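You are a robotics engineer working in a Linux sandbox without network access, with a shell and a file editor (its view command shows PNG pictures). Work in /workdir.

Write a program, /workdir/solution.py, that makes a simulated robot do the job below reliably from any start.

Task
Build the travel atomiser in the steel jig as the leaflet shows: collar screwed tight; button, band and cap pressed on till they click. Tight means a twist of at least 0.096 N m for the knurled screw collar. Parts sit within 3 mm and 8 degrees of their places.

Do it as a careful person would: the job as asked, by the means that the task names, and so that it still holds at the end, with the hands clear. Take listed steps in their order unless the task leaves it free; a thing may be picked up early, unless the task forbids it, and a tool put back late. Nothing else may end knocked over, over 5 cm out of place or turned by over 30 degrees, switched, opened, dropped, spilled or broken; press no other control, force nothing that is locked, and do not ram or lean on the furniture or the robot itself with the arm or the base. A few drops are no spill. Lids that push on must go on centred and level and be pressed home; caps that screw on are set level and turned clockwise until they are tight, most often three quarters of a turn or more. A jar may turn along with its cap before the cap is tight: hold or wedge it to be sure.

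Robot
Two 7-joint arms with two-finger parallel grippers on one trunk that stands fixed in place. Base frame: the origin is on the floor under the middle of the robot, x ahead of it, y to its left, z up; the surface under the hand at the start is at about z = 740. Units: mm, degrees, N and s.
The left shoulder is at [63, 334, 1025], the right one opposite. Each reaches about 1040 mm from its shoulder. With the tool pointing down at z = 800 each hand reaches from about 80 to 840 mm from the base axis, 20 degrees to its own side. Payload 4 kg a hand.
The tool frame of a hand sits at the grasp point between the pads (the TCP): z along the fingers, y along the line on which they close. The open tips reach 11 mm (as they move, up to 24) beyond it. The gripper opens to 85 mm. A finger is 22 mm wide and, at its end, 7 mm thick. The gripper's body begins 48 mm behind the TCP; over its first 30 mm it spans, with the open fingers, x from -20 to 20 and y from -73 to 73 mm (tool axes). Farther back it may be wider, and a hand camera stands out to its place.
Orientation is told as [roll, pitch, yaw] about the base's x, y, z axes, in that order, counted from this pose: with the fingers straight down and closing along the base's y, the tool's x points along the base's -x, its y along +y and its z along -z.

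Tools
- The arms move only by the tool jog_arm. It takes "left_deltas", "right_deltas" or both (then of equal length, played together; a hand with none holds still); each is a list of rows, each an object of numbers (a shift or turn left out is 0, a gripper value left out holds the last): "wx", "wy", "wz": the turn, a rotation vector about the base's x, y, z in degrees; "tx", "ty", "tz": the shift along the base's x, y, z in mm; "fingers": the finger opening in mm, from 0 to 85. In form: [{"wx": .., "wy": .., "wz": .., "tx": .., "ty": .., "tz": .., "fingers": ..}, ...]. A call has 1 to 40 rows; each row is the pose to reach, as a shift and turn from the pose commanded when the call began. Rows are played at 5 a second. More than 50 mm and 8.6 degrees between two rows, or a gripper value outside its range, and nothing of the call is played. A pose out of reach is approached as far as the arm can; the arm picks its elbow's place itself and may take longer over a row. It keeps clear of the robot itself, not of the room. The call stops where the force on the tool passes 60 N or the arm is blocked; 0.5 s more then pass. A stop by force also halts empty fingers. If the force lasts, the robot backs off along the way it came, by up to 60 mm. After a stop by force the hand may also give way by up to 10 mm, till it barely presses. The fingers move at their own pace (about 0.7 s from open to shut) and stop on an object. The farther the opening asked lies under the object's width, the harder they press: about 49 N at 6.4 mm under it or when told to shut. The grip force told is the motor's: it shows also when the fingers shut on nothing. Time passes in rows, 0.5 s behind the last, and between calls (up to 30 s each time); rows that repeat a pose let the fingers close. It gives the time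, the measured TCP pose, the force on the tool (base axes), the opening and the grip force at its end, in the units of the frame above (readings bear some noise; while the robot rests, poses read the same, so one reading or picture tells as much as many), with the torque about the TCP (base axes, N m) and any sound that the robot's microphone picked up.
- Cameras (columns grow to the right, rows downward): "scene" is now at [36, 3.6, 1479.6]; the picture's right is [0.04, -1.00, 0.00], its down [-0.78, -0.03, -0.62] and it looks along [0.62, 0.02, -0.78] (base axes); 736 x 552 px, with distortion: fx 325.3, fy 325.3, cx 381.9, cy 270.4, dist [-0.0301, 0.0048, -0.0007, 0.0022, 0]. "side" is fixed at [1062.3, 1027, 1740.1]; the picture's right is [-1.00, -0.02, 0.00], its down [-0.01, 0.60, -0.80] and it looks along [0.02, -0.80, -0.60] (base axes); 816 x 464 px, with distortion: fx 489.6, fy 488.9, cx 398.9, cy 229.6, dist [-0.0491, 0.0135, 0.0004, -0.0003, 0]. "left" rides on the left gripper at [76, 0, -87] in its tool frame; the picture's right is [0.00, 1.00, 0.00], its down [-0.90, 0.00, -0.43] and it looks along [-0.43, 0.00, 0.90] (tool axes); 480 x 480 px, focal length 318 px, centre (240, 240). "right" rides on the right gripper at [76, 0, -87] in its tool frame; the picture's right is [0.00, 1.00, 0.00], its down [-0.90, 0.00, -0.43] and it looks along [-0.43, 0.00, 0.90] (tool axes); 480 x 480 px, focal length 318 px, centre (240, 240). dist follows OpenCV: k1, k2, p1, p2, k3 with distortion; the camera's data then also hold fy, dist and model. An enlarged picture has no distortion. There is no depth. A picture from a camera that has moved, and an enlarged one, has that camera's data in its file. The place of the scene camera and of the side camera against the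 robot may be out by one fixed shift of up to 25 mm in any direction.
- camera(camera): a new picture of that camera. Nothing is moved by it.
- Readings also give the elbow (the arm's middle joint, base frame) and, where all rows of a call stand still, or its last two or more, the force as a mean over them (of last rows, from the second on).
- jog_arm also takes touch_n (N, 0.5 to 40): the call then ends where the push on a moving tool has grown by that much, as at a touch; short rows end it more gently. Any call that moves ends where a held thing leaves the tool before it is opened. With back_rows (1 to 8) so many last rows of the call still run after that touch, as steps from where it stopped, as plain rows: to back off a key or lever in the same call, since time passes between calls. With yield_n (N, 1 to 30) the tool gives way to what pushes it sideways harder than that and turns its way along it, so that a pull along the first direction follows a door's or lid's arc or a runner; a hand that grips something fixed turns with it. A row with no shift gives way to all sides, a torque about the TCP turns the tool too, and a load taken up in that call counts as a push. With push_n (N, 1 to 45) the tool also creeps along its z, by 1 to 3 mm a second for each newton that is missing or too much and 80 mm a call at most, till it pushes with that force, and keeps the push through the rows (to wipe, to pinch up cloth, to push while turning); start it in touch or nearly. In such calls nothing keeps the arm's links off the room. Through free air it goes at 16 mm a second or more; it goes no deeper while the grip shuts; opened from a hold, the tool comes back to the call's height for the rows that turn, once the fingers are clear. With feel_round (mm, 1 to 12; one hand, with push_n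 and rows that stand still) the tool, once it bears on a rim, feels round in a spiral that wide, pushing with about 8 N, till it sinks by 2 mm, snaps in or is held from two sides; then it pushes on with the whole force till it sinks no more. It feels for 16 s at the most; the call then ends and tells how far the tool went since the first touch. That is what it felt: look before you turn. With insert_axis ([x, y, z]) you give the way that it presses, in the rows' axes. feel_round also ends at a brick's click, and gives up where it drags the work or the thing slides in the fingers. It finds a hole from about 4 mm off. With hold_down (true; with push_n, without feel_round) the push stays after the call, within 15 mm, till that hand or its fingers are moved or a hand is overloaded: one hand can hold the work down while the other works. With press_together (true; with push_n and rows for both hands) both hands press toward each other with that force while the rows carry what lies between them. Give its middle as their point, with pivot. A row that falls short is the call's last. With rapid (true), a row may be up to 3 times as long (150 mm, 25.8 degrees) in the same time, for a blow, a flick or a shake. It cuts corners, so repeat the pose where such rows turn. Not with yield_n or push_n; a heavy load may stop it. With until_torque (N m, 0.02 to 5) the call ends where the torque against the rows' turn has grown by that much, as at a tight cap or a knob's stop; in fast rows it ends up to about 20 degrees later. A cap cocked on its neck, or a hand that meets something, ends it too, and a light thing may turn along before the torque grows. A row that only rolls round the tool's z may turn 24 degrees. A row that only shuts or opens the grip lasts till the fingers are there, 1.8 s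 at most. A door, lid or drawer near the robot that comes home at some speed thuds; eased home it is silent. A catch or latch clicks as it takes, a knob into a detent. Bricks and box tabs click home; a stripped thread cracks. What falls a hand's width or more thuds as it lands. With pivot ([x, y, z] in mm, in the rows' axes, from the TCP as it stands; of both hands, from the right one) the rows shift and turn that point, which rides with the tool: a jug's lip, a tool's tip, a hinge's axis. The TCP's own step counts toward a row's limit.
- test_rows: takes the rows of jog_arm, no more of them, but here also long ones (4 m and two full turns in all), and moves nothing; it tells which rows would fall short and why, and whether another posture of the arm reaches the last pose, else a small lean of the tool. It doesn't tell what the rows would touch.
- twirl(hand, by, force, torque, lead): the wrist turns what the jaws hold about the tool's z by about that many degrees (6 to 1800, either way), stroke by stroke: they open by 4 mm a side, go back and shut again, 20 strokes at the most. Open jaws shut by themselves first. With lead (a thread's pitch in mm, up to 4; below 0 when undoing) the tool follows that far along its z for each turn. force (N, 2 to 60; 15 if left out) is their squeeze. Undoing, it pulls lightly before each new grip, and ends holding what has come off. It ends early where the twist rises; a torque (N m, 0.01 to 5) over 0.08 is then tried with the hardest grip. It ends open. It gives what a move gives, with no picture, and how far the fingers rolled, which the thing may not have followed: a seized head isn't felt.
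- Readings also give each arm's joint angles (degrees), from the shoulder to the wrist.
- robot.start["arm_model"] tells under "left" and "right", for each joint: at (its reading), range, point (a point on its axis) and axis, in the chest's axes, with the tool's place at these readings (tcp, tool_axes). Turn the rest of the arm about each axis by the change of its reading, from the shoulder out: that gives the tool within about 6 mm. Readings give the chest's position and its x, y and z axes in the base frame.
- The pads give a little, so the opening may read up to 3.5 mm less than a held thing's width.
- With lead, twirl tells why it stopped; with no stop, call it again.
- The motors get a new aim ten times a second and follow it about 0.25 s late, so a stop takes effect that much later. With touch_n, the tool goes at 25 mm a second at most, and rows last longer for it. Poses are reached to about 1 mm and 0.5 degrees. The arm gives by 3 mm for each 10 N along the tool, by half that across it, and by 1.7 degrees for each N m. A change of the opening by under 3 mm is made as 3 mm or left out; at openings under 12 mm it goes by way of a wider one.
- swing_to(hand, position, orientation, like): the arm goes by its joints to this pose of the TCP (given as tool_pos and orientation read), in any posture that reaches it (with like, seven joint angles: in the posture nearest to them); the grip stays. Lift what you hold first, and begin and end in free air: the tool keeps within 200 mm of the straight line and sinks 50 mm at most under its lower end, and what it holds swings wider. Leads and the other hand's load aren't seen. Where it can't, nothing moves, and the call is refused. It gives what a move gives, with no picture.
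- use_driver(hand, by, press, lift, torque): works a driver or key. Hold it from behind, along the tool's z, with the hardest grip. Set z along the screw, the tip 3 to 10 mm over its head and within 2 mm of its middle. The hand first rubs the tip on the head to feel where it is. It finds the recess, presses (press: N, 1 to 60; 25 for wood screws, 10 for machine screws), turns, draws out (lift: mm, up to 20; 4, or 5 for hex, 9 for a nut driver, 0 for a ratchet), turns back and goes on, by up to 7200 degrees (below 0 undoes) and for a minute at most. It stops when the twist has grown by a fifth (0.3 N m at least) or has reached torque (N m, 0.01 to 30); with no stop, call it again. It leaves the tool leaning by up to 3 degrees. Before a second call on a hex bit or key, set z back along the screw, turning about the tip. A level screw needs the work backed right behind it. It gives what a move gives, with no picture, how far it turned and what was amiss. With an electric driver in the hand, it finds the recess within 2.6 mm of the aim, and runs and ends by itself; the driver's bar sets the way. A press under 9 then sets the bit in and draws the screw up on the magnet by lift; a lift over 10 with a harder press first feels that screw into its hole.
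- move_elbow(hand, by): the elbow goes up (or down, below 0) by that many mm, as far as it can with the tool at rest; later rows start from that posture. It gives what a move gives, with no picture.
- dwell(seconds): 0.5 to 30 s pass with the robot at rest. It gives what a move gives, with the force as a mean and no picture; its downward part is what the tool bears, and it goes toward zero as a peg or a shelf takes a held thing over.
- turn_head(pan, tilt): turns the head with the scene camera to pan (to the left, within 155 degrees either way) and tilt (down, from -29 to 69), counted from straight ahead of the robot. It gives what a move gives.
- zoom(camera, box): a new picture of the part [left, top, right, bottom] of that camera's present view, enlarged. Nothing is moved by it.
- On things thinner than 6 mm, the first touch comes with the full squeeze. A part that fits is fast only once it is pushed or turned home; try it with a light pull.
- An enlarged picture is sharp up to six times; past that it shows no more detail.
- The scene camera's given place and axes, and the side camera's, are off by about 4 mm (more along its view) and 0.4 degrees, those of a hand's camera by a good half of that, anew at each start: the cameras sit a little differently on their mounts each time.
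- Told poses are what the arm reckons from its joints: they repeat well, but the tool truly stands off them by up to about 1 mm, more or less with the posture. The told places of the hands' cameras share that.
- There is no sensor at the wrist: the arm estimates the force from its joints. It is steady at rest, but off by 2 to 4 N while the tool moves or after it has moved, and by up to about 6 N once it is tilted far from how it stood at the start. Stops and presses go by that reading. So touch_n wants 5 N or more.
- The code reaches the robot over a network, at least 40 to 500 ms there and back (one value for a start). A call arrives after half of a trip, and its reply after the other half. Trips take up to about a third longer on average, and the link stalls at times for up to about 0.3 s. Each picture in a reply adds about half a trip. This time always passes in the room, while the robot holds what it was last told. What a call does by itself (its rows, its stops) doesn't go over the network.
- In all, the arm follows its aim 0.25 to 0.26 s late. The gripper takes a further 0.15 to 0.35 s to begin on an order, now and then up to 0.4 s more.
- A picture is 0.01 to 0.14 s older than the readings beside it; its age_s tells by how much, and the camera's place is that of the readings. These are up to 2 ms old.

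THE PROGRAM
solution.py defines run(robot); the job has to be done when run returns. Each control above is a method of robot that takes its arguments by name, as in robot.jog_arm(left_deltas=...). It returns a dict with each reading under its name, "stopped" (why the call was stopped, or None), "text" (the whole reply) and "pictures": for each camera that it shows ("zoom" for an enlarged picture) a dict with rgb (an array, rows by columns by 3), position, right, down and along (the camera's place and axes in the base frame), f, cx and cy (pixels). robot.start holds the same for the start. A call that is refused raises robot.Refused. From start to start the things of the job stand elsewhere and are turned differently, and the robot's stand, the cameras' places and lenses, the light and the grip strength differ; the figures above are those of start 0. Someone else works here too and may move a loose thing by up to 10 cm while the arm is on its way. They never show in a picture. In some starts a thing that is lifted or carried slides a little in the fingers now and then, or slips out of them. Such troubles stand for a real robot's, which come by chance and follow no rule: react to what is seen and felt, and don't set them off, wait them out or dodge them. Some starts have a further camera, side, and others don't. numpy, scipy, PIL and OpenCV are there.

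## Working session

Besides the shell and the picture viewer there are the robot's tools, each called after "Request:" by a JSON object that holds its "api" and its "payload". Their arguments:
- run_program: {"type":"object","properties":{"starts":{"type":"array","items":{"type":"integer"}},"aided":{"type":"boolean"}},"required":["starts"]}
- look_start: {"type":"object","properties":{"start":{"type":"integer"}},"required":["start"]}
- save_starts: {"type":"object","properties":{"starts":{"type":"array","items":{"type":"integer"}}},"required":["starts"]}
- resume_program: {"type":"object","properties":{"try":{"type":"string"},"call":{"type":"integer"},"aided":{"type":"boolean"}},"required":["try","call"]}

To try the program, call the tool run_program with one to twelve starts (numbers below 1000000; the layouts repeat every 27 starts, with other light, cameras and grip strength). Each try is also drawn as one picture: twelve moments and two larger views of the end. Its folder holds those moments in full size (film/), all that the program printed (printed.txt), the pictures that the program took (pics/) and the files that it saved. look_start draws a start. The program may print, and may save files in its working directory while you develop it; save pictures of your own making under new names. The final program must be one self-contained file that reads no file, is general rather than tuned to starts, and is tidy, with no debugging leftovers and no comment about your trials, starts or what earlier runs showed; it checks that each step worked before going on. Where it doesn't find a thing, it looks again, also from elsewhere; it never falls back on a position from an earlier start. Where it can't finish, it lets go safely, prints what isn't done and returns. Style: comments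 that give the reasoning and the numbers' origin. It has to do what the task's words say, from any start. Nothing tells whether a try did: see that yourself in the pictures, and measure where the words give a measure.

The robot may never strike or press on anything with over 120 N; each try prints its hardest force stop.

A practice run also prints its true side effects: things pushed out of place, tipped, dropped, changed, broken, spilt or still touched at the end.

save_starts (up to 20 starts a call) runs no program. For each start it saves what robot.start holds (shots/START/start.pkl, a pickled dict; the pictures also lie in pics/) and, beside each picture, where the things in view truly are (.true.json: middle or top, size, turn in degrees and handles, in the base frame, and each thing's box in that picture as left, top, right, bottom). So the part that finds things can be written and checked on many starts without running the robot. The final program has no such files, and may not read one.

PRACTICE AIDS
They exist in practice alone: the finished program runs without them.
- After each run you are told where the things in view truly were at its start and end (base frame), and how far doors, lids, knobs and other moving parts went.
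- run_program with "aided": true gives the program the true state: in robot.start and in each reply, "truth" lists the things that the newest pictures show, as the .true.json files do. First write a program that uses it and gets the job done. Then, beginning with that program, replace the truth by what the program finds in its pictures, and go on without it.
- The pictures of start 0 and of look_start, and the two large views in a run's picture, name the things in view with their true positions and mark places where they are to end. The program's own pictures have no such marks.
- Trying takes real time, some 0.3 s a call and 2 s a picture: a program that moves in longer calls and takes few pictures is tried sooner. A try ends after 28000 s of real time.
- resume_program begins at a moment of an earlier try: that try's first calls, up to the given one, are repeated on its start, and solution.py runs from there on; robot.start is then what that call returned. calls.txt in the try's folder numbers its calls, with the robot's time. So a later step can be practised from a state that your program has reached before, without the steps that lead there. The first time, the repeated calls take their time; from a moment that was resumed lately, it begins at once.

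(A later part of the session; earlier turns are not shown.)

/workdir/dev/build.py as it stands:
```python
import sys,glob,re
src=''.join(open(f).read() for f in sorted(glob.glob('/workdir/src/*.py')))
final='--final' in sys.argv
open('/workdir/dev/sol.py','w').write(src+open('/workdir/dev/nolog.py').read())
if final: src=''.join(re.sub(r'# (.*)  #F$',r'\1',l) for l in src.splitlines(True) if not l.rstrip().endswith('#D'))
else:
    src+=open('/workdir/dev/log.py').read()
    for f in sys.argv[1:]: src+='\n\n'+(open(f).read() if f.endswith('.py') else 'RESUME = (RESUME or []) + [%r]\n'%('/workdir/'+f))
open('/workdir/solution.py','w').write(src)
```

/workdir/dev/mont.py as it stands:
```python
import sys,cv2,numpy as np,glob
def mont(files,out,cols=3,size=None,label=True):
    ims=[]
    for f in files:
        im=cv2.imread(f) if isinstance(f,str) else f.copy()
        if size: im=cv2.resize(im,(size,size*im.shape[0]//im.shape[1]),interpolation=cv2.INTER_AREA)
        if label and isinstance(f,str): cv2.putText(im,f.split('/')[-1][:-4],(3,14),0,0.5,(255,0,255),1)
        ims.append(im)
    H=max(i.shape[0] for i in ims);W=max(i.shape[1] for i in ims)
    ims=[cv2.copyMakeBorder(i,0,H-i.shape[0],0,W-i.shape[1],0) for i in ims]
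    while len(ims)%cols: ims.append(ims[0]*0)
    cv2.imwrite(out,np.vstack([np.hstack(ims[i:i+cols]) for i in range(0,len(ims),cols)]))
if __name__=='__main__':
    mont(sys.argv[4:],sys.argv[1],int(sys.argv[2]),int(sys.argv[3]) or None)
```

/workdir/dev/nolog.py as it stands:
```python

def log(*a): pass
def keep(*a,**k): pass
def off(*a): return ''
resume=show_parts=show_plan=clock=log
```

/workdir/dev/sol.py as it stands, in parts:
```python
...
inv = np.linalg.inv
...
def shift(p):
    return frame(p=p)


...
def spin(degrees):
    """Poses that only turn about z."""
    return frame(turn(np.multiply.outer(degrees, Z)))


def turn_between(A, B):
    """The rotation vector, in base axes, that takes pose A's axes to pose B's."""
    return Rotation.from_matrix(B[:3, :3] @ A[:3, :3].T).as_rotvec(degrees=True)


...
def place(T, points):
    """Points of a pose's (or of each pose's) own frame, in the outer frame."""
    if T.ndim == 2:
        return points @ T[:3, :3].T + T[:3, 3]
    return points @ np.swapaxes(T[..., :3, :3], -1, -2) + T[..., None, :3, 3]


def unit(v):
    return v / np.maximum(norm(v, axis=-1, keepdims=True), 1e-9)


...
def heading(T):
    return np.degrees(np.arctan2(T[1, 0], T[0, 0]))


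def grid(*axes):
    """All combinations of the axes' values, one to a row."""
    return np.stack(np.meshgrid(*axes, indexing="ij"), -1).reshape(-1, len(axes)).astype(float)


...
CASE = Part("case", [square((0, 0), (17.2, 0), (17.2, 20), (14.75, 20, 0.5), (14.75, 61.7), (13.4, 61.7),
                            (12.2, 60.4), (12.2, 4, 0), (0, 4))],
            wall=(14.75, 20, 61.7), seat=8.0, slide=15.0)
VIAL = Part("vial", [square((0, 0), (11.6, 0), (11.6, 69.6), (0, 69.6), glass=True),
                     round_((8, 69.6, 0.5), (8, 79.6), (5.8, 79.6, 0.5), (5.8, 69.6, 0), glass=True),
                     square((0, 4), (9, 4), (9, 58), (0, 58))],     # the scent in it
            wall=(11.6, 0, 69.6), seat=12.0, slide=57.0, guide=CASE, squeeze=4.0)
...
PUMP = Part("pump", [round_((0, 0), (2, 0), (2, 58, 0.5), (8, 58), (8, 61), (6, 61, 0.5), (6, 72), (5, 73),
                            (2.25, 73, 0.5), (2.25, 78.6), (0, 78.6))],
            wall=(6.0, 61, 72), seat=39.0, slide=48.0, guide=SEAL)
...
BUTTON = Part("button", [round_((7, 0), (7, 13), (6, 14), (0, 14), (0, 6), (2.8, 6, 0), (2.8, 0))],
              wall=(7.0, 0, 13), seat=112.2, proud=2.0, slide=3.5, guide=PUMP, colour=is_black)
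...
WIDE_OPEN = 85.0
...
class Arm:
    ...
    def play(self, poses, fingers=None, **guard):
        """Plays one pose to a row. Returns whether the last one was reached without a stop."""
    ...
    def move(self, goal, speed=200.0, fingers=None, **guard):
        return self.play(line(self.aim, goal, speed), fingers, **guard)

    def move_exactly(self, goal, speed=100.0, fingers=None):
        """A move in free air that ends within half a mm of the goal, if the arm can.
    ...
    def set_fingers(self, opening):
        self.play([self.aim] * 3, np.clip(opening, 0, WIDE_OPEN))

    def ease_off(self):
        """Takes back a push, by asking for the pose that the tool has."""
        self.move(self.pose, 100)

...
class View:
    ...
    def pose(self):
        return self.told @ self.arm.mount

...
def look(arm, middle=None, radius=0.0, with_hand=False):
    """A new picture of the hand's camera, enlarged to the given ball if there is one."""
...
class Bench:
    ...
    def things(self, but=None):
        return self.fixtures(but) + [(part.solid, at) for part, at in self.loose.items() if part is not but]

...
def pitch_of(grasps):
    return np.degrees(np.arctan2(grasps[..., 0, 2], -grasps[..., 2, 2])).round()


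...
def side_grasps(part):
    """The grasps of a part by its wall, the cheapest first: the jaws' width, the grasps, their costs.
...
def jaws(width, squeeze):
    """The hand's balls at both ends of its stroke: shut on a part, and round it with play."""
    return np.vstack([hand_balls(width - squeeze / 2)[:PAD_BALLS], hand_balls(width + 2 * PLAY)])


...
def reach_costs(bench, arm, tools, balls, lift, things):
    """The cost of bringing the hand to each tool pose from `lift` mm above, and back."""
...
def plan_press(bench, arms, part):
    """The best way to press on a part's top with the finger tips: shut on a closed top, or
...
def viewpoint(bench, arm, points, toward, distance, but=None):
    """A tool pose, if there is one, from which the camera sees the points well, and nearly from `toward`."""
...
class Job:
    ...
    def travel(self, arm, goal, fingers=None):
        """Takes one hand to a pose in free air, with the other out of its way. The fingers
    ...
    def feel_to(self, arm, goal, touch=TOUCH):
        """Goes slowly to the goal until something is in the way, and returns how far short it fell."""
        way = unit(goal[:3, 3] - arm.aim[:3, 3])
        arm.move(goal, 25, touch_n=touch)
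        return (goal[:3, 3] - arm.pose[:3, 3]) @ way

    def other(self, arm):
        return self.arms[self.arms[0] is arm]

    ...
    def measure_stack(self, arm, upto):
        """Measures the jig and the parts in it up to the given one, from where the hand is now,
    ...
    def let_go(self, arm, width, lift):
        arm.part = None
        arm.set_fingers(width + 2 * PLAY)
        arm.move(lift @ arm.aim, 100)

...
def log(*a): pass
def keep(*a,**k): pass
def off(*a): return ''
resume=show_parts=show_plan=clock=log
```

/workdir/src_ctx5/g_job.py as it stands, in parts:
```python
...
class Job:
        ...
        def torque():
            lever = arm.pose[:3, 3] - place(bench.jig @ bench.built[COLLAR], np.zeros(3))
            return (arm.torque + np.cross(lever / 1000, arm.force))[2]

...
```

```bash
cd /workdir; grep -v "^      \(case\|vial\|neck\|pump\|collar\|button\)" runs/029_start12/log.txt | cut -c1-600
```

```text
joints [24.2 56.7  7.  36.6 -4.9 75.  -5.2] (array([615.7, 253.4, 212.9]), array([ 0.9,  0.5, -0. ]), np.float64(75.89406042575033), np.float64(13.848529440507257))
   jig 0.94 453 [-1.  -0.1  0. ] 0.1
hover ['t: 804.3', "right joints allow a turn about the tool's z of: [180.0, -190.0]"] F [0.2 0.  0.2] T [0.  0.2 0.1] pos [-0.  -0.1 29.7] rot [0.1 0.1 0. ] clicks 0 TRUE [735.0, -59.0] [865.0, 879.0] tilt 0 yaw 42.0 TRUE [734.0, -59.0] [791.0, 870.0] tilt 0 yaw 74.0 TRUE [735.0, -59.0] [837.0, 855.0] tilt 0 yaw 34.0
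touch ['t: 806.5', "right joints allow a turn about the tool's z of: [180.0, -190.0]"] F [-0.4  0.3  3.5] T [-0.1  0.2  0. ] pos [ 0.4 -0.1  0.6] rot [ 0.1 -0.1  0. ] clicks 0 TRUE [735.0, -59.0] [865.0, 879.0] tilt 0 yaw 42.0 TRUE [735.0, -59.0] [791.0, 870.0] tilt 0 yaw 74.0 TRUE [735.0, -59.0] [837.0, 855.0] tilt 0 yaw 34.0
      > 405 jog_arm ['heard: snap']
{'push_n': 30, 'hold_down': True} ['t: 812.2', "right joints allow a turn about the tool's z of: [180.0, -190.0]", 'heard: snap'] F [-3.9 -2.9 29.8] T [0.1 0.3 0.1] pos [ 9.5  3.5 -1.4] rot [ 0.6 -1.3  0.1] clicks 1 TRUE [744.0, -56.0] [862.0, 878.0] tilt 6 yaw 42.0 TRUE [739.0, -58.0] [790.0, 871.0] tilt 6 yaw 74.0 TRUE [741.0, -57.0] [836.0, 856.0] tilt 4 yaw 34.0
dwell ['t: 813.9'] F [-4.  -2.9 29.7] T [0.1 0.3 0.1] pos [ 9.5  3.5 -1.4] rot [ 0.6 -1.3  0.1] clicks 1 TRUE [744.0, -56.0] [862.0, 878.0] tilt 6 yaw 42.0 TRUE [739.0, -58.0] [790.0, 871.0] tilt 6 yaw 74.0 TRUE [741.0, -57.0] [836.0, 856.0] tilt 4 yaw 34.0
up ['t: 815.3', "right joints allow a turn about the tool's z of: [180.0, -190.0]"] F [ 0.5 -0.5 -0.6] T [ 0.1  0.2 -0.1] pos [-3.7 -2.2  1.5] rot [-0.5  1.2  0.2] clicks 1 TRUE [734.0, -58.0] [864.0, 878.0] tilt 1 yaw 45.0 TRUE [735.0, -58.0] [791.0, 870.0] tilt 1 yaw 76.0 TRUE [735.0, -58.0] [837.0, 856.0] tilt 1 yaw 34.0
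!! Not done: button, sleeve, band, cap.
end call 408 t 817 real 43 cpu 1
```

```bash
cd /workdir; cat > tmp/exp1.py <<'EOF'
def _say(arm, tag, tool):
    log(tag, [l[:100] for l in arm.text.splitlines() if not l.startswith(("left_", "right_", "chest", "head", "right j", "t:"))], 'F', arm.force, 'T', arm.torque.round(2), 'pos', (arm.pose - tool)[:3, 3], 'lead', (arm.aim - arm.pose)[:3, 3], 'rot', turn_between(tool, arm.pose), off(BUTTON), off(PUMP)[-17:], off(VIAL)[-17:], off(CASE)[-17:])
def _exp(self):
    resume(self)
    part = BUTTON
    bench, plan = self.bench, plan_press(self.bench, self.arms, part)
    arm, lift = plan.arm, shift(30 * Z)
    left = self.other(arm)
    top = place(bench.jig, 120 * Z)
    eye = viewpoint(bench, left, top + grid([-10, 10], [-10, 10], [-10, 10]), unit([-0.2, 1, 0.55]), 260)
    self.travel(left, eye, WIDE_OPEN)
    self.park = lambda arm: None
    self.travel(arm, lift @ bench.jig @ bench.built[part] @ plan.grasp, plan.width)
    self.measure_stack(arm, part)
    tool = bench.jig @ bench.built[part] @ plan.grasp
    arm.move_exactly(lift @ tool)
    unloaded = arm.force
    short = self.feel_to(arm, shift(-2 * Z) @ tool)
    _say(arm, 'touch', tool)
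    keep('side', [look(left, top, 40)], [])
    lowest = shift(-9 * Z) @ tool
    for i in range(14):
        force = arm.force - unloaded
        step = shift([*np.clip(lowest[:2, 3] - arm.pose[:2, 3] + force[:2] / 10, -1.5, 1.5), -3]) @ arm.aim
        ok = arm.play([step, step])
        _say(arm, 'step', tool)
        if i in (6, 10): keep('side', [look(left, top, 40)], [])
        if not ok or arm.clicks: break
    keep('side', [look(left, top, 40)], [])
    arm.aim = arm.pose
    arm.move(lift @ tool, 60)
Job.work = _exp
Job.clear_away = lambda self: None
EOF
python dev/build.py tmp/exp1.py runs/028_start12/state_395.pkl
```

```text
(no output)
```

Request:
{"api": "resume_program", "payload": {"try": "028_start12", "call": 395, "aided": true}}

```text
start 12: the program ran to its end; ended at 833 s after 30 calls; force stops 0; side effects: none; picture: runs/030_start12/film.png
truly, at the start (base frame, mm): square atomiser case middle [704.0, -180.0, 783.0], turned 11.0 degrees; square refill vial middle [556.0, 138.0, 763.0], turned -174.0 degrees; neck seal middle [765.0, -160.0, 764.0], turned 90.0 degrees; atomiser pump middle [660.0, 110.0, 795.0], turned 90.0 degrees; leather case sleeve middle [634.0, -31.0, 768.0], turned -139.0 degrees; knurled screw collar middle [716.0, -256.0, 761.0], turned 126.0 degrees; spray button middle [659.0, 176.0, 747.0], turned -49.0 degrees; copper trim band middle [625.0, -294.0, 752.0], turned 130.0 degrees; tall atomiser cap middle [610.0, -219.0, 769.0], turned -19.0 degrees; atomiser leaflet middle [437.0, -34.0, 873.0], turned 92.0 degrees; atomiser parts board middle [705.0, -60.0, 777.0], turned 90.0 degrees; steel atomiser jig middle [735.0, -60.0, 764.0], turned 90.0 degrees
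truly, at the end (base frame, mm): square atomiser case middle [736.0, -59.0, 791.0], turned 0.0 degrees; square refill vial middle [737.0, -58.0, 804.0], turned 90.0 degrees; atomiser pump middle [737.0, -58.0, 830.0], turned 74.0 degrees; leather case sleeve middle [634.0, -31.0, 768.0], turned -139.0 degrees; knurled screw collar middle [737.0, -58.0, 846.0], turned 34.0 degrees; spray button middle [737.0, -58.0, 872.0], turned 41.0 degrees; copper trim band middle [625.0, -295.0, 752.0], turned 129.0 degrees; tall atomiser cap middle [610.0, -219.0, 769.0], turned -14.0 degrees; steel atomiser jig middle [736.0, -59.0, 764.0], turned 90.0 degrees; atomiser parts board middle [705.0, -60.0, 777.0], turned 90.0 degrees; atomiser leaflet middle [437.0, -34.0, 873.0], turned 92.0 degrees
Not done: button, sleeve, band, cap.
```

```bash
cd /workdir; grep -v "^      \(case\|vial\|neck\|pump\|collar\|button\)" runs/030_start12/log.txt | cut -c1-400 | tr -s ' '; python dev/mont.py tmp/m.png 4 400 runs/030_start12/k*side*.jpg
```

```text
 jig 0.95 462 [-1.1 -0.2 0.1] 0.1
touch [] F [-0.4 0.5 3.6] T [-0. 0.1 0.1] pos [0.4 0.1 0.7] lead [-0.4 -0.1 -2.7] rot [ 0.2 -0.1 -0.2] TRUE [735.0, -59.0] [865.0, 879.0] tilt 0 yaw 42.0 ] tilt 0 yaw 74.0 ] tilt 0 yaw 90.0 0] tilt 0 yaw 0.0
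step [] F [-0.5 0.1 5.5] T [0. 0.1 0. ] pos [0.5 0.2 0.5] lead [-0.9 -0.2 -5.5] rot [ 0.3 -0.2 -0.2] TRUE [735.0, -59.0] [865.0, 879.0] tilt 1 yaw 42.0 ] tilt 0 yaw 74.0 ] tilt 0 yaw 90.0 0] tilt 0 yaw 0.0
step [] F [-1.2 0.5 8.9] T [-0.1 0. -0. ] pos [ 0.4 -0. 0.2] lead [-1.4 -0.2 -8.2] rot [ 0.3 -0.3 -0.2] TRUE [735.0, -59.0] [865.0, 879.0] tilt 2 yaw 42.0 ] tilt 0 yaw 74.0 ] tilt 0 yaw 90.0 0] tilt 0 yaw 0.0
step [] F [-1.3 -0.5 11.5] T [0. 0.2 0.1] pos [-0.1 -0. -0.8] lead [ -1.4 -0.1 -10.2] rot [ 0.4 -0.4 -0.1] TRUE [735.0, -59.0] [864.0, 880.0] tilt 9 yaw 43.0 ] tilt 0 yaw 74.0 ] tilt 1 yaw 90.0 0] tilt 0 yaw 0.0
step [] F [-1. -0.6 14. ] T [-0. 0.4 0.2] pos [ 0.2 0.7 -1.2] lead [ -1.8 -0.9 -12.8] rot [ 0.5 -0.6 -0.1] TRUE [736.0, -58.0] [863.0, 880.0] tilt 10 yaw 43.0 ] tilt 1 yaw 74.0 ] tilt 1 yaw 90.0 0] tilt 0 yaw 0.0
step [] F [-1.2 -0.5 16.4] T [-0. 0.3 0.1] pos [ 0.1 0.7 -1.4] lead [ -2. -1.6 -15.6] rot [ 0.5 -0.8 -0.1] TRUE [736.0, -58.0] [863.0, 880.0] tilt 10 yaw 43.0 ] tilt 0 yaw 74.0 ] tilt 1 yaw 90.0 0] tilt 0 yaw 0.0
step [] F [-1.3 0.2 18.2] T [-0.1 0.3 0.1] pos [-0.2 -0.1 -1.3] lead [ -1.9 -1.6 -18.7] rot [ 0.6 -0.9 -0.1] TRUE [736.0, -59.0] [863.0, 880.0] tilt 10 yaw 43.0 ] tilt 0 yaw 74.0 ] tilt 0 yaw 90.0 0] tilt 0 yaw 0.0
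step [] F [-2.2 -0.3 21.2] T [-0.1 0.3 0. ] pos [ 0.3 0.3 -1.4] lead [ -2.4 -1.8 -21.6] rot [ 0.7 -1. -0.1] TRUE [736.0, -58.0] [863.0, 880.0] tilt 10 yaw 43.0 ] tilt 0 yaw 74.0 ] tilt 1 yaw 90.0 0] tilt 0 yaw 0.0
step [] F [-2.5 0.3 24.7] T [-0. 0.3 0.1] pos [ 0.3 0.4 -1.6] lead [ -2.9 -2.3 -24.4] rot [ 0.4 -1.2 -0.1] TRUE [736.0, -58.0] [863.0, 880.0] tilt 10 yaw 43.0 ] tilt 1 yaw 74.0 ] tilt 0 yaw 90.0 0] tilt 0 yaw 0.0
step [] F [-3.3 0.3 27.8] T [0. 0.3 0.1] pos [ 0.6 0.4 -1.8] lead [ -3.8 -2.6 -27.2] rot [ 0.6 -1.4 0.1] TRUE [737.0, -59.0] [862.0, 880.0] tilt 10 yaw 43.0 ] tilt 1 yaw 74.0 ] tilt 0 yaw 90.0 0] tilt 0 yaw 0.0
step [] F [-3.2 0.2 30.8] T [-0. 0.2 0. ] pos [ 0.4 0.4 -1.9] lead [ -4.5 -3. -30.1] rot [ 0.6 -1.6 0.1] TRUE [736.0, -59.0] [862.0, 879.0] tilt 10 yaw 43.0 ] tilt 1 yaw 74.0 ] tilt 0 yaw 90.0 0] tilt 0 yaw 0.0
step [] F [-2.9 0. 33.9] T [-0.1 0.1 0.1] pos [-0.1 -0. -2. ] lead [ -4.8 -2.9 -33. ] rot [ 0.7 -1.8 -0. ] TRUE [736.0, -59.0] [862.0, 879.0] tilt 11 yaw 43.0 ] tilt 2 yaw 74.0 ] tilt 0 yaw 90.0 0] tilt 0 yaw 0.0
step [] F [-3.6 -0.6 36.7] T [0. 0.2 0. ] pos [-0. 0.5 -2.1] lead [ -5.1 -3.4 -35.9] rot [ 0.7 -2. -0. ] TRUE [736.0, -58.0] [862.0, 879.0] tilt 10 yaw 43.0 ] tilt 2 yaw 74.0 ] tilt 0 yaw 90.0 0] tilt 0 yaw 0.0
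 > 423 jog_arm ['stopped in row 2 (right hand): the arm was blocked; the commanded pose is now the measured one']
step ['stops so far: 1', 'stopped in row 2 (right hand): the arm was blocked; the commanded pose is now the measured one'] F [-1.3 -1.1 5.1] T [0.1 0. 0. ] pos [1.7 0.8 0.4] lead [0. 0. 0.] rot [ 0.9 -2.2 0.1] TRUE [737.0, -58.0] [865.0, 879.0] tilt 1 yaw 43.0 ] tilt 0 yaw 74.0 ] tilt 0 yaw 90.0 0] tilt 0 yaw 0.0
!! Not done: button, sleeve, band, cap.
end call 425 t 833 real 76 cpu 1
```

View /workdir/tmp/m.png

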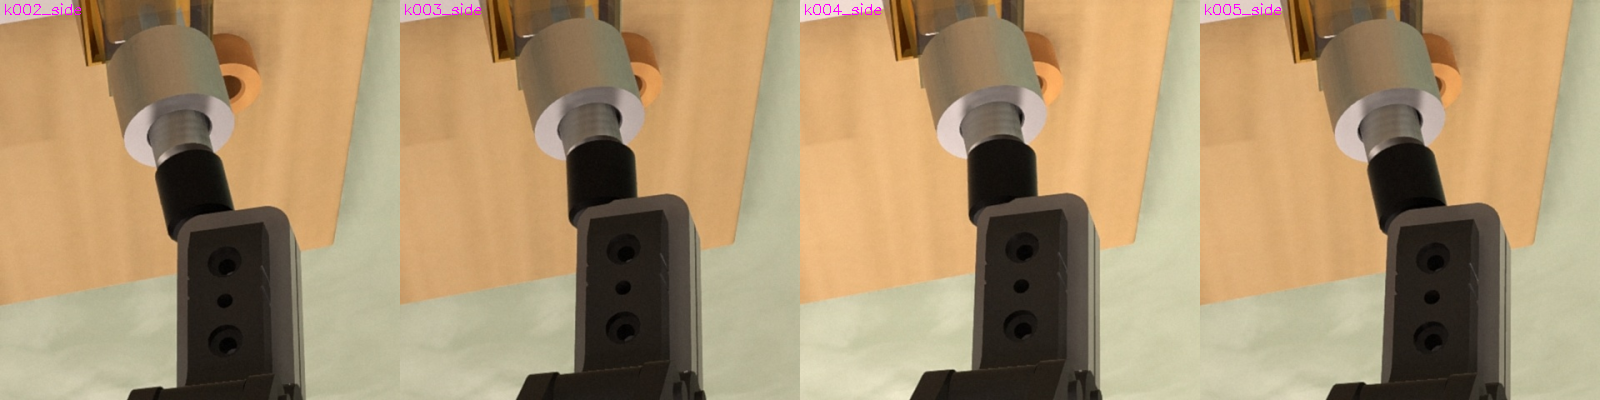

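```bash
cd /workdir; cat > tmp/exp1.py <<'EOF'
def _say(arm, tag, tool):
    log(tag, [l[:100] for l in arm.text.splitlines() if not l.startswith(("left_", "right_", "chest", "head", "right j", "t:"))], 'F', arm.force, 'pos', (arm.pose - tool)[:3, 3], 'w', arm.width, off(BUTTON), off(PUMP)[-17:-8])
def _steps(self, arm, tool, n, every=1):
    unloaded = arm.force0
    lowest = shift(-9 * Z) @ tool
    for i in range(n):
        force = arm.force - unloaded
        step = shift([*np.clip(lowest[:2, 3] - arm.pose[:2, 3] + force[:2] / 10, -1.5, 1.5), -3]) @ arm.aim
        ok = arm.play([step, step])
        if i % every == every - 1 or arm.clicks: _say(arm, 'step', tool)
        if not ok or arm.clicks: break
def _exp(self):
    resume(self)
    part = BUTTON
    bench, plan = self.bench, plan_press(self.bench, self.arms, part)
    arm, lift = plan.arm, shift(30 * Z)
    self.travel(arm, lift @ bench.jig @ bench.built[part] @ plan.grasp, plan.width)
    for more in (2, 4, 5.5):
        self.measure_stack(arm, part)
        tool = bench.jig @ bench.built[part] @ plan.grasp
        tool = tool @ shift(more * np.sign(tool[2, 0]) * X)
        log('more', more, tool[:3, 3], tool[:3, 2])
        arm.move_exactly(lift @ tool)
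        arm.force0 = arm.force
        short = self.feel_to(arm, shift(-2 * Z) @ tool)
        _say(arm, 'touch', tool)
        _steps(self, arm, tool, 4)
        arm.move_exactly(lift @ tool)
    width, grasps, costs = side_grasps(part)
    tools = bench.jig @ bench.built[part] @ part.spins[:, None] @ grasps
    cost = np.array([costs + reach_costs(bench, arm, shift(-2 * Z) @ t, jaws(width, 6), 30, bench.things(but=part)) for t in tools])
    i, j = np.unravel_index(cost.argmin(), cost.shape)
    log('grasp', cost[i, j], pitch_of(grasps[j]), grasps[j][:3, 3])
    self.travel(arm, lift @ tools[i, j], width + 6)
    self.measure_stack(arm, part)
    tool = bench.jig @ shift(bench.built[part][:3, 3]) @ part.spins[i] @ spin(heading(inv(bench.jig) @ tools[0, 0] @ inv(grasps[0]))) @ grasps[j]
    self.feel_to(arm, tool)
    arm.force0 = arm.force
    arm.set_fingers(width - 6.4)
    _say(arm, 'grip', tool)
    _steps(self, arm, tool, 14)
    arm.ease_off()
    _say(arm, 'eased', tool)
    self.let_go(arm, width, lift)
    _say(arm, 'end', tool)
Job.work = _exp
Job.clear_away = lambda self: None
EOF
python dev/build.py tmp/exp1.py runs/028_start12/state_395.pkl
```

```text
(no output)
```

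Request:
{"api": "resume_program", "payload": {"try": "028_start12", "call": 395, "aided": true}}

```text
start 12: the program ran to its end; ended at 866 s after 50 calls; force stops 0; side effects: none; picture: runs/031_start12/film.png
truly, at the start (base frame, mm): square atomiser case middle [704.0, -180.0, 783.0], turned 11.0 degrees; square refill vial middle [556.0, 138.0, 763.0], turned -174.0 degrees; neck seal middle [765.0, -160.0, 764.0], turned 90.0 degrees; atomiser pump middle [660.0, 110.0, 795.0], turned 90.0 degrees; leather case sleeve middle [634.0, -31.0, 768.0], turned -139.0 degrees; knurled screw collar middle [716.0, -256.0, 761.0], turned 126.0 degrees; spray button middle [659.0, 176.0, 747.0], turned -49.0 degrees; copper trim band middle [625.0, -294.0, 752.0], turned 130.0 degrees; tall atomiser cap middle [610.0, -219.0, 769.0], turned -19.0 degrees; atomiser leaflet middle [437.0, -34.0, 873.0], turned 92.0 degrees; atomiser parts board middle [705.0, -60.0, 777.0], turned 90.0 degrees; steel atomiser jig middle [735.0, -60.0, 764.0], turned 90.0 degrees
truly, at the end (base frame, mm): square atomiser case middle [735.0, -59.0, 791.0], turned 0.0 degrees; square refill vial middle [736.0, -58.0, 804.0], turned 90.0 degrees; atomiser pump middle [736.0, -58.0, 830.0], turned 74.0 degrees; leather case sleeve middle [634.0, -31.0, 768.0], turned -139.0 degrees; knurled screw collar middle [736.0, -58.0, 846.0], turned 34.0 degrees; spray button middle [735.0, -58.0, 871.0], turned 41.0 degrees; copper trim band middle [625.0, -295.0, 752.0], turned 129.0 degrees; tall atomiser cap middle [610.0, -219.0, 769.0], turned -14.0 degrees; steel atomiser jig middle [735.0, -59.0, 764.0], turned 90.0 degrees; atomiser parts board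 middle [705.0, -60.0, 777.0], turned 90.0 degrees; atomiser leaflet middle [437.0, -34.0, 873.0], turned 92.0 degrees
Not done: button, sleeve, band, cap.
```

```bash
cd /workdir; grep -v "^      \(case\|vial\|neck\|pump\|collar\)" runs/031_start12/log.txt | cut -c1-400 | tr -s ' '
```

```text
 jig 0.94 461 [-1.1 -0.2 0.1] 0.1
 button 0.36 11 [-0.2 0.3 2. ] 0.2
more 2 [738.5 -59.4 905.4] [ 0.2 0.1 -1. ]
touch [] F [-0.8 0.1 2.6] pos [ 0.3 -0.4 0.2] w 0.0 TRUE [735.0, -59.0] [865.0, 879.0] tilt 0 yaw 42.0 ] tilt 0 
step [] F [-0.7 -0.2 6.1] pos [ 0.1 -0.1 -0.1] w 0.0 TRUE [735.0, -59.0] [865.0, 879.0] tilt 0 yaw 42.0 ] tilt 0 
step [] F [-1.1 -0.5 8.8] pos [ 0.4 0.4 -0.3] w 0.0 TRUE [735.0, -58.0] [865.0, 879.0] tilt 1 yaw 42.0 ] tilt 1 
step [] F [-0.9 0.1 11.2] pos [ 0.3 0.3 -0.5] w 0.0 TRUE [735.0, -58.0] [865.0, 879.0] tilt 1 yaw 42.0 ] tilt 0 
step [] F [-1.8 -0.1 13. ] pos [ 0.6 0.6 -0.7] w 0.0 TRUE [736.0, -58.0] [864.0, 879.0] tilt 3 yaw 43.0 ] tilt 1 
 jig 0.95 473 [-0.1 -0.1 0.1] 0.0
 button 0.39 12 [-0.1 0.8 2. ] 0.2
more 4 [740.4 -58.5 905.9] [ 0.2 0.1 -1. ]
touch [] F [-0.4 -0.4 2.8] pos [ 0. -0.1 -0.3] w 0.0 TRUE [735.0, -58.0] [865.0, 879.0] tilt 0 yaw 42.0 ] tilt 0 
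step [] F [-0.8 -0.7 5.4] pos [ 0.3 0. -0.5] w 0.0 TRUE [735.0, -58.0] [865.0, 879.0] tilt 0 yaw 42.0 ] tilt 0 
step [] F [-0.4 -0.7 8.1] pos [ 0.2 0.4 -0.7] w 0.0 TRUE [735.0, -58.0] [865.0, 879.0] tilt 0 yaw 42.0 ] tilt 0 
step [] F [-1.2 -0.6 11.2] pos [ 0.4 0.2 -0.8] w 0.0 TRUE [735.0, -58.0] [865.0, 879.0] tilt 0 yaw 42.0 ] tilt 0 
step [] F [-1.2 0. 13.8] pos [ 0.5 -0.2 -0.9] w 0.0 TRUE [735.0, -58.0] [865.0, 879.0] tilt 1 yaw 42.0 ] tilt 0 
 jig 0.96 466 [0.1 0.3 0.1] -0.0
 button 0.20 6 [-0.1 0.8 2. ] 0.2
more 5.5 [741.8 -57.8 906.3] [ 0.2 0.1 -1. ]
touch [] F [ 0.2 -0.7 2.2] pos [ 0.5 -0.9 -0.6] w 0.0 TRUE [735.0, -58.0] [865.0, 879.0] tilt 0 yaw 41.0 ] tilt 0 
step [] F [ 0.1 -0.7 4.2] pos [ 0.5 0.1 -0.8] w 0.0 TRUE [735.0, -58.0] [865.0, 879.0] tilt 1 yaw 41.0 ] tilt 1 
step [] F [ 0.4 -0.1 7.2] pos [ 0.8 0.4 -1. ] w 0.0 TRUE [735.0, -57.0] [865.0, 879.0] tilt 1 yaw 41.0 ] tilt 1 
step [] F [ 0.7 0.2 10.4] pos [ 0.1 -0. -1.2] w 0.0 TRUE [735.0, -58.0] [865.0, 879.0] tilt 1 yaw 41.0 ] tilt 0 
step [] F [ 0.4 -0.4 13. ] pos [ 1. 0.2 -1.8] w 0.0 TRUE [735.0, -57.0] [864.0, 879.0] tilt 5 yaw 42.0 ] tilt 0 
grasp 0.4343297206335742 -16.0 [ 5.1 0. 25.4]
 jig 1.00 419 [ 0.3 -0.3 0. ] -0.1
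 button 0.88 80 [-0.5 1.8 2. ] 0.2
grip [] F [-0.2 -0.8 0.4] pos [ 0. -0.3 -0.7] w 14.0 TRUE [735.0, -58.0] [865.0, 879.0] tilt 0 yaw 41.0 ] tilt 0 
step [] F [-0.6 -0.8 4. ] pos [ 0.6 0. -1. ] w 14.0 TRUE [736.0, -58.0] [865.0, 879.0] tilt 0 yaw 41.0 ] tilt 0 
step [] F [-0.5 -1.1 5.8] pos [ 0.6 0.4 -1.1] w 14.0 TRUE [736.0, -57.0] [865.0, 879.0] tilt 0 yaw 41.0 ] tilt 0 
step [] F [-0.1 -0.8 9.7] pos [ 0.1 0.5 -1.2] w 14.0 TRUE [735.0, -57.0] [865.0, 879.0] tilt 1 yaw 41.0 ] tilt 0 
step [] F [-0.6 -0.4 12. ] pos [ 0.1 0.1 -1.4] w 14.0 TRUE [735.0, -58.0] [865.0, 879.0] tilt 1 yaw 41.0 ] tilt 0 
step [] F [-0.9 -1. 15.6] pos [ 0.7 0.6 -1.5] w 14.0 TRUE [736.0, -57.0] [865.0, 879.0] tilt 1 yaw 41.0 ] tilt 1 
step [] F [-0.8 -0.7 18.1] pos [ 0.7 0.2 -1.7] w 14.0 TRUE [736.0, -58.0] [864.0, 879.0] tilt 1 yaw 41.0 ] tilt 0 
 > 442 jog_arm ['heard: snap']
step ['heard: snap'] F [-1. 0. 20.] pos [ 0.1 -0.1 -3. ] w 14.0 TRUE [735.0, -58.0] [863.0, 878.0] tilt 1 yaw 41.0 ] tilt 0 
eased [] F [-0.8 0. 2.5] pos [-0.2 -0.3 -2.5] w 14.0 TRUE [735.0, -58.0] [864.0, 878.0] tilt 1 yaw 41.0 ] tilt 1 
end [] F [-0.6 0.8 -0.1] pos [-0.3 -0.7 26.5] w 20.0 TRUE [735.0, -58.0] [864.0, 878.0] tilt 0 yaw 41.0 ] tilt 0 
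!! Not done: button, sleeve, band, cap.
end call 445 t 866 real 121 cpu 7
```

```bash
cd /workdir; cat dev/ed.py; cat src/e_bench.py; sed -n 1,30p src/a_geometry.py
```

```text
def sub(f,a,b,n=1):
    f='/workdir/src/'+{'a':'a_geometry','b':'b_things','c':'c_arm','d':'d_views','e':'e_bench','f':'f_plan','g':'g_job'}[f]+'.py' if len(f)==1 else f
    s=open(f).read(); assert a in s,(f,a); open(f,'w').write(s.replace(a,b,n))
def between(f,a,b,new):
    f='/workdir/src/'+{'a':'a_geometry','b':'b_things','c':'c_arm','d':'d_views','e':'e_bench','f':'f_plan','g':'g_job'}[f]+'.py' if len(f)==1 else f
    s=open(f).read(); i=s.index(a); j=s.index(b,i) if b else len(s); open(f,'w').write(s[:i]+new+s[j:])


# ---------------------------------------------------------------------------------------------
# Finding the board, the leaflet and the parts
# ---------------------------------------------------------------------------------------------

TABLE = 740.0       # as told; the pictures have the last word


def scan(shape, poses, centres, shifts, views, slack, keep):
    """The best of the given poses round each centre, each under its best shift, and their support."""
    found, scores = [], []
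    for centre in centres:
        drawn = shift(centre) @ poses
        score = sweep(shape, drawn, shifts, [view for view in views if view.shows(centre)], slack)
        best = np.argsort(-score.max(1))[:keep]
        found.append(shift(shifts[score[best].argmax(1)]) @ drawn[best])
        scores.append(score[best].max(1))
    order = np.argsort(-np.concatenate(scores))
    return np.concatenate(found)[order], np.concatenate(scores)[order]


def find_board(views):
    """The board's pose, from the jig's square and the board's outline round it."""
    centres = grid(np.arange(360, 961, 80), np.arange(-400, 401, 80), [TABLE + BOARD_THICK])
    shifts = grid(np.arange(-40, 40, 5), np.arange(-40, 40, 5), [0])
    jigs, _ = scan(JIG_SKETCH, spin(np.arange(0, 90, 6)), centres, shifts, views, 5.0, keep=1)
    jigs, _ = climb(JIG_SKETCH, jigs[:4], views, [3, 3, 3, 0, 0, 2], (5.0, 4.0))
    boards = (jigs[:, None] @ spin([0, 90, 180, 270]) @ inv(JIG_ON_BOARD)).reshape(-1, 4, 4)
    boards, scores = climb(BOARD, boards, views, [3, 3, 3, 0, 0, 1.5], (7.0, 5.0))
    return boards[0], scores[0]


def find_pads(view):
    """Sets the camera's place on its hand by the open pads, and returns their edges if they show."""
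    shifts = grid(np.arange(-7, 7.1, 1.0), np.arange(-7, 7.1, 1.0), np.arange(-10, 10.1, 1.5))
    tried = view.tool @ shift(shifts)
    pads, share, _ = fit(PADS, tried[support(PADS, tried, [view], 1.2).argmax()], [view], [5, 5, 5, 0, 0, 0], (0.8, 0.5, 0.3))
    if share < 0.7:
        return None
    seen = Sighting(view, PADS, pads, 0.3)
    view.arm.mount = inv(view.told) @ view.tool @ inv(pads) @ view.pose
    return seen


def calibrate(board, views, pads):
    """Finds how each hand camera really sits on its mount, and returns the board's true pose.

    The board is first fitted in every picture alone. The mounts and the one board pose that
    explain all these edges, and those of the pads, are then solved for.
    """
    seen = []
    for view in views:
        alone, _ = climb(BOARD, board[None], [view], [2, 2, 2, 0.3, 0.3, 0.4], (5.0, 3.0, 1.5))
        alone, share, _ = fit(BOARD, alone[0], [view], [9, 9, 9, 1, 1, 1])
        if share > 0.4:
            seen.append(Sighting(view, BOARD, alone, 0.5))
    level = frame(turn(heading(board) * Z), (*board[:2, 3], TABLE + BOARD_THICK))

    def misses(x):
        for sighting, mount in zip(pads, x[6:].reshape(-1, 6)):
            sighting.view.arm.mount = frame(turn(mount[3:]), mount[:3])
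        return np.concatenate([sighting.misses(nudged(level, x[:6], np.zeros(3))) for sighting in seen]
                              + [sighting.misses(sighting.view.tool) for sighting in pads])

    # A picture's edges share the arm's own error, about 0.4 mm, and count as four readings.
    # The pads' edges are free of it.
    weights = np.concatenate([4 * s.lengths * s.strengths / (s.lengths @ s.strengths) / error ** 2
                              for group, error in ((seen, 0.4), (pads, 0.05)) for s in group])
    doubt = np.array([50, 50, 4, 0.05, 0.05, 5] + [3, 3, 5, 0.3, 0.3, 0.3] * len(pads))
    x = np.zeros(len(doubt))
    for slack in (20, 5, 2, 2):
        x = least_misses(misses, weights, doubt, x, slack)
    misses(x)
    return nudged(level, x[:6], np.zeros(3))


def find_leaflet(board, views):
    """The leaflet's pose: it stands on the table, near a long side of the board and facing it."""
    x, y, yaw, side = grid(np.arange(-280, -109, 8), np.arange(-200, 201, 10), np.arange(-24, 25, 2), [0, 180]).T
    tried = board @ spin(side) @ frame(turn(np.outer(yaw, Z)), np.stack([x, y, np.full_like(x, -BOARD_THICK)], 1))
    scores = np.concatenate([support(LEAFLET, chunk, views, 8.0) for chunk in np.array_split(tried, 20)])
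    poses, scores = climb(LEAFLET, tried[np.argsort(-scores)[:20]], views, [5, 6, 0, 0, 0, 1], (8.0, 5.0, 3.0, 2.0))
    return poses[0], scores[0]


class Bench:
    """Where everything is, as far as it has been seen."""

    def __init__(self, board, leaflet):
        self.board, self.leaflet = board, leaflet
        self.loose = {}     # the poses of the parts that lie about
        self.built = {}     # those of the parts in the jig, in the jig's frame
        self.mistaken = []  # parts and poses that a close look did not bear out

    @property
    def jig(self):
        return self.board @ JIG_ON_BOARD

    @property
    def stack_top(self):
        """The height of the unfinished atomiser over the jig's foot."""
        return max([JIG.top] + [at[2, 3] + part.solid.top for part, at in self.built.items()])

    def pose_of(self, part):
        return self.jig @ self.built[part] if part in self.built else self.loose.get(part)

    def forget(self, part):
        self.loose.pop(part, None)
        self.built.pop(part, None)

    def put_in(self, part, pose):
        """Records a part as in the jig, by that one of its like poses which is turned least there."""
        alike = inv(self.jig) @ pose @ part.twins
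        self.built[part] = alike[np.trace(alike, axis1=1, axis2=2).argmax()]

    def on_guide(self, part, poses):
        """In which poses the part that is due sits upright on its guide, be it home there or not."""
        if PARTS.index(part) != len(self.built) - (part in self.built):
            return np.zeros(len(poses), bool)
        at, (guide, guide_pose) = inv(self.jig) @ poses, self.guide_of(part)
        upright = abs(at[:, 2, 2]) if part.either_way_up else at[:, 2, 2]
        middle = place(at, part.solid.middle[None])[:, 0]
        foot = middle[:, 2] - part.solid.middle[2]
        rim = place(inv(self.jig) @ guide_pose, guide.top * Z)[2]
        return (upright > np.cos(np.radians(8))) & (norm(middle[:, :2], axis=1) < 5) & (part.seat - 8 < foot) & (foot < rim - 1.2)

    def note(self, part, pose):
        """Records where a part is."""
        self.forget(part)
        if self.on_guide(part, pose[None])[0]:
            self.put_in(part, pose)
        else:
            self.loose[part] = pose

    def guide_of(self, part):
        """The solid that the part must be centred on, and its pose."""
        return (part.guide.solid, self.jig @ self.built[part.guide]) if part.guide else (JIG, self.jig)

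    def resting_pose(self, part, like):
        """The part on its guide and not yet pressed or screwed home, turned as nearly `like` a pose as fits."""
        at = self.guide_of(part)[1]
        yaw = heading(like) + (wrap(heading(at) - heading(like), 90) if part.solid.square else 0)
        return frame(turn(yaw * Z), (*at[:2, 3], self.jig[2, 3] + part.seat + part.proud))

    def fixtures(self, but=None):
        """The jig, the posts and what is built. That is taken to stand on the jig's axis, since
        it has play, and yields to the hand within it."""
        return ([(JIG, self.jig)] + [(post, self.board @ at) for post, at, _ in POSTS.values()]
                + [(part.solid, self.jig @ shift(at[2, 3] * Z)) for part, at in self.built.items() if part is not but])

    def things(self, but=None):
        return self.fixtures(but) + [(part.solid, at) for part, at in self.loose.items() if part is not but]

    def ground(self, points):
        """The height of the table, the board or the jig under each point."""
        on_board = (abs(place(inv(self.board), points)[..., :2]) < BOARD_HALF).all(-1)
        on_jig = (abs(place(inv(self.jig), points)[..., :2]) < JIG.half).all(-1)
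        return self.board[2, 3] + BOARD_THICK * (on_board - 1.0) + JIG.top * on_jig

    def to_leaflet(self, points):
        q = place(inv(self.leaflet), points)
        return np.maximum((q - LEAFLET_FOOT) @ LEAFLET_OUT,
                          box_distance(q, (-LEAFLET_DEEP, -LEAFLET_HALF, -50), (0, LEAFLET_HALF, LEAFLET_HIGH)))

    def clearance(self, points, things, radii=0.0):
        """The gap between balls and the table, board, leaflet or given things; exact up to 40 mm."""
        q = place(inv(self.board), points)
        gap = np.min([q[..., 2] + BOARD_THICK, box_distance(q, (*-BOARD_HALF, -50), (*BOARD_HALF, 0)),
                      self.to_leaflet(points)], 0)
        for solid, at in things:
            offset = points - place(at, solid.middle)
            near = np.einsum("...i,...i", offset, offset) < (solid.radius + radii + 40) ** 2
            gap[near] = np.minimum(gap[near], solid.distance(place(inv(at), points[near])))
        return gap - radii

    def unrest(self, part, poses):
        """How far each pose floats over what could bear it, or is sunk into it."""
        gap = self.clearance(place(poses, part.sketch.hull), self.fixtures(but=part)).min(-1)
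        return abs(gap) * ~self.on_guide(part, poses)

    def busy_places(self, views, known, colour):
        """Places on the ground, 40 mm apart, round which the pictures show edges of no known thing."""
        points = place(self.board, grid(np.arange(-315, 320, 10), np.arange(-475, 480, 10), [0]))
        points[:, 2] = self.ground(points) + 12
        bodies = [place(at, solid.hull) for solid, at in known]
        bodies.append(place(self.leaflet, np.vstack([LEAFLET.points, LEAFLET.points * [1, 1, 0]])))
        rims = [place(self.board, CORNERS * [*BOARD_HALF, 0] - down * Z) for down in (0, BOARD_THICK)]
        busy, seen = np.zeros((2, len(points)))
        for view in views:
            unknown = view.free.astype(np.uint8)
            covers = [cv2.convexHull(view.pixel(body).astype(np.int32)) for body in bodies]
            for cover in covers:
                cv2.fillConvexPoly(unknown, cover, 0)
            shown = unknown[view.whole(view.pixel(points))]
            cv2.polylines(unknown, covers + [view.pixel(rim).astype(np.int32) for rim in rims], True, 0, 6)
            # The length of edge in a window of 36 mm, in window widths: even the button gives more than 1.
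            window = int(36 * view.scale(self.board[:3, 3])) | 1
            edge = cv2.blur(view.edges.max(0) ** 2 * unknown * view.near(colour), (window, window)) * window
            busy += shown * np.minimum(edge[view.whole(view.pixel(points))], 0.6)
            seen += shown
        busy = (busy / np.maximum(seen, 2) > 0.4) & (self.to_leaflet(points) > 3)
        cells = np.unique(np.floor(points[busy, :2] / 40), axis=0)
        return np.c_[(cells + 0.5) * 40, np.zeros(len(cells))]


@cache
def attitudes(part, level):
    """Poses of a part on the ground at the origin: the level ones, or all, about 14 degrees apart."""
    shape = part.sketch
    axes = np.vstack([[Z, -Z], turn(np.outer(np.arange(0, 360, 8), Z)) @ X]) if level else sphere(200)
    if part.either_way_up:
        axes = axes[axes @ [1e-3, 1e-4, 1] > 0]
    poses = []
    for axis in axes:
        side = unit(np.cross(Z, axis)) if abs(axis[2]) < 1 else Y
        rolls = np.arange(0, 90, 9 if level else 15) if shape.square and axis[2] != 0 else [0]
        poses += list(frame(np.stack([np.cross(side, axis), side, axis], 1)) @ spin(rolls))
    poses = np.array(poses)
    middles, lowest = place(poses, shape.middle[None])[:, 0], place(poses, shape.hull)[..., 2].min(1)
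    return shift(-np.c_[middles[:, :2], lowest]) @ poses


def overlap(part, pose, other, other_pose):
    def pokes(a, A, b, B):
        return b.solid.encloses(place(inv(B) @ A, np.vstack([a.sketch.hull, a.solid.middle]))).any()

    return pokes(part, pose, other, other_pose) or pokes(other, other_pose, part, pose)


def search(bench, part, places, views, level):
    """Some distinct poses round the given places in which the part may rest."""
    around = grid([-40, 0, 40], [-40, 0, 40], [0])
    centres = [p * [1, 1, 0] + z * Z for p in places for z in np.unique(bench.ground(p + around))]
    if len(bench.built) >= PARTS.index(part) and any(norm((p - bench.jig[:3, 3])[:2]) < 30 for p in places):
        centres += [place(bench.jig, z * Z) for z in np.arange(part.seat, bench.stack_top + 3, 4)]   # stuck half way
    if not centres:
        return []
    shifts = grid(np.arange(-20, 20, 3), np.arange(-20, 20, 3), [0])
    poses, _ = scan(part.sketch, attitudes(part, level), np.array(centres), shifts, views, 3.0, keep=3)
    poses = poses[bench.unrest(part, poses) < 6][:24]
    if not len(poses):
        return []

    def floating(poses):
        return 15 * np.maximum(bench.unrest(part, poses) - 1.5, 0) ** 2

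    distinct = []
    for pose in climb(part.sketch, poses, views, [1.5, 1.5, 1.5, 4, 4, 4], (3.0, 2.0, 1.2), penalty=floating)[0]:
        if sum(overlap(part, pose, part, other) for other in distinct) < 2:
            distinct.append(pose)
    return distinct[:8]


def has_its_colour(part, pose, views):
    """Whether the part's colour fills its outline, in a third of the pictures at least."""
    points = place(pose, 0.7 * part.sketch.hull + 0.3 * part.solid.middle)
    filled = [view.near(part.solid.colour, 0)[view.whole(view.pixel(points))].mean()
              for view in views if view.shows(points).any()]
    return bool(filled) and np.percentile(filled, 67) > 0.6


def share_out(options):
    """Gives each part one of its (share, pose) options, or none, so that no two are in one place.
    One good match counts for more than two poor ones."""
    drafts = [(0.0, {})]
    for part in sorted(options, key=lambda part: -max([share for share, _ in options[part]], default=0)):
        choices = []
        for share, pose in sorted(options[part], key=lambda option: -option[0]):
            if share > FAINT and not any(overlap(part, pose, part, better) for _, better in choices):
                choices.append((share, pose))
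        drafts += [(worth + (share - FAINT) ** 2, {**chosen, part: (share, pose)})
                   for worth, chosen in drafts for share, pose in choices
                   if not any(overlap(part, pose, other, at) for other, (_, at) in chosen.items())]
        drafts = sorted(drafts, key=lambda draft: -draft[0])[:50]
    return drafts[0][1]


# A part's true pose has 0.55 to 1 of its edges borne out. A chance match seldom has over 0.6, and
# the part itself in a wrong pose up to 0.75.
FAINT, PLAIN, SURE = 0.42, 0.64, 0.8


def find_parts(bench, views):
    """Finds the parts that are not in the jig. First come the places where they were or belong,
    then level poses all over the bench, and last, for those that are or come into doubt, all poses."""
    def likely(part, pose):
        middle = place(pose, part.solid.middle)
        return (has_its_colour(part, pose, views) and bench.unrest(part, pose[None])[0] < 5 and not any(
            part is wrong and norm(middle - place(at, part.solid.middle)) < 6 for wrong, at in bench.mistaken))

    def rated(part, poses, bonus=0.0):
        fits = [fit(part.solid, pose, views, [3, 3, 3, 6, 6, 6], others=bench.fixtures()) for pose in poses]
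        return [(share + bonus, pose) for pose, share, _ in fits if likely(part, pose)]

    options, searched = {}, set()
    for part in PARTS[len(bench.built):]:
        expected = [bench.loose[part]] if part in bench.loose else []
        if part in POSTS:
            expected.append(bench.board @ POSTS[part][1] @ shift(POSTS[part][2] * Z))
        options[part] = rated(part, expected, bonus=0.1)
    for level in (True, False, False):
        plain = {part: pose for part, (share, pose) in share_out(options).items() if share > PLAIN}
        known = bench.fixtures() + [(part.solid, pose) for part, pose in plain.items()]
        busy = cache(partial(bench.busy_places, views, known))
        for part in options:
            if part not in plain and (part, level) not in searched:
                searched.add((part, level))
                places = [*busy(part.solid.colour), *place(bench.jig, grid([-40, 0, 40], [-40, 0, 40], [0]))]
                options[part] += rated(part, search(bench, part, places, views, level))
    bench.loose = {part: pose for part, (_, pose) in share_out(options).items()}
    return options  #D
"""Builds the travel atomiser in its steel jig.

The leaflet's order is: case, vial, neck seal, pump, collar, button, sleeve, band, cap.

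Every part is a square or round body with a known profile. It is found by matching the
profile's edges in the hand cameras' pictures, since the metal mirrors its surroundings and
the vial is glass. For each part a hand and a grasp are chosen that suit both the way it lies
and its place in the jig. Over the jig the part is measured in the fingers, set in under a
force limit, pressed or screwed home, and looked at again.

Units are mm, degrees and N. A pose is a 4 x 4 matrix. A part's own frame has its origin in the
middle of its foot and z along its axis, upward as it sits in the finished atomiser.
"""
from collections import Counter, namedtuple
from functools import cache, cached_property, partial
from itertools import product

import cv2
import numpy as np
from scipy import sparse
from scipy.spatial.transform import Rotation

X, Y, Z = np.eye(3)
inv = np.linalg.inv
norm = np.linalg.norm


class Trouble(Exception):
    """A step did not work out; the text says what was seen or felt."""
```

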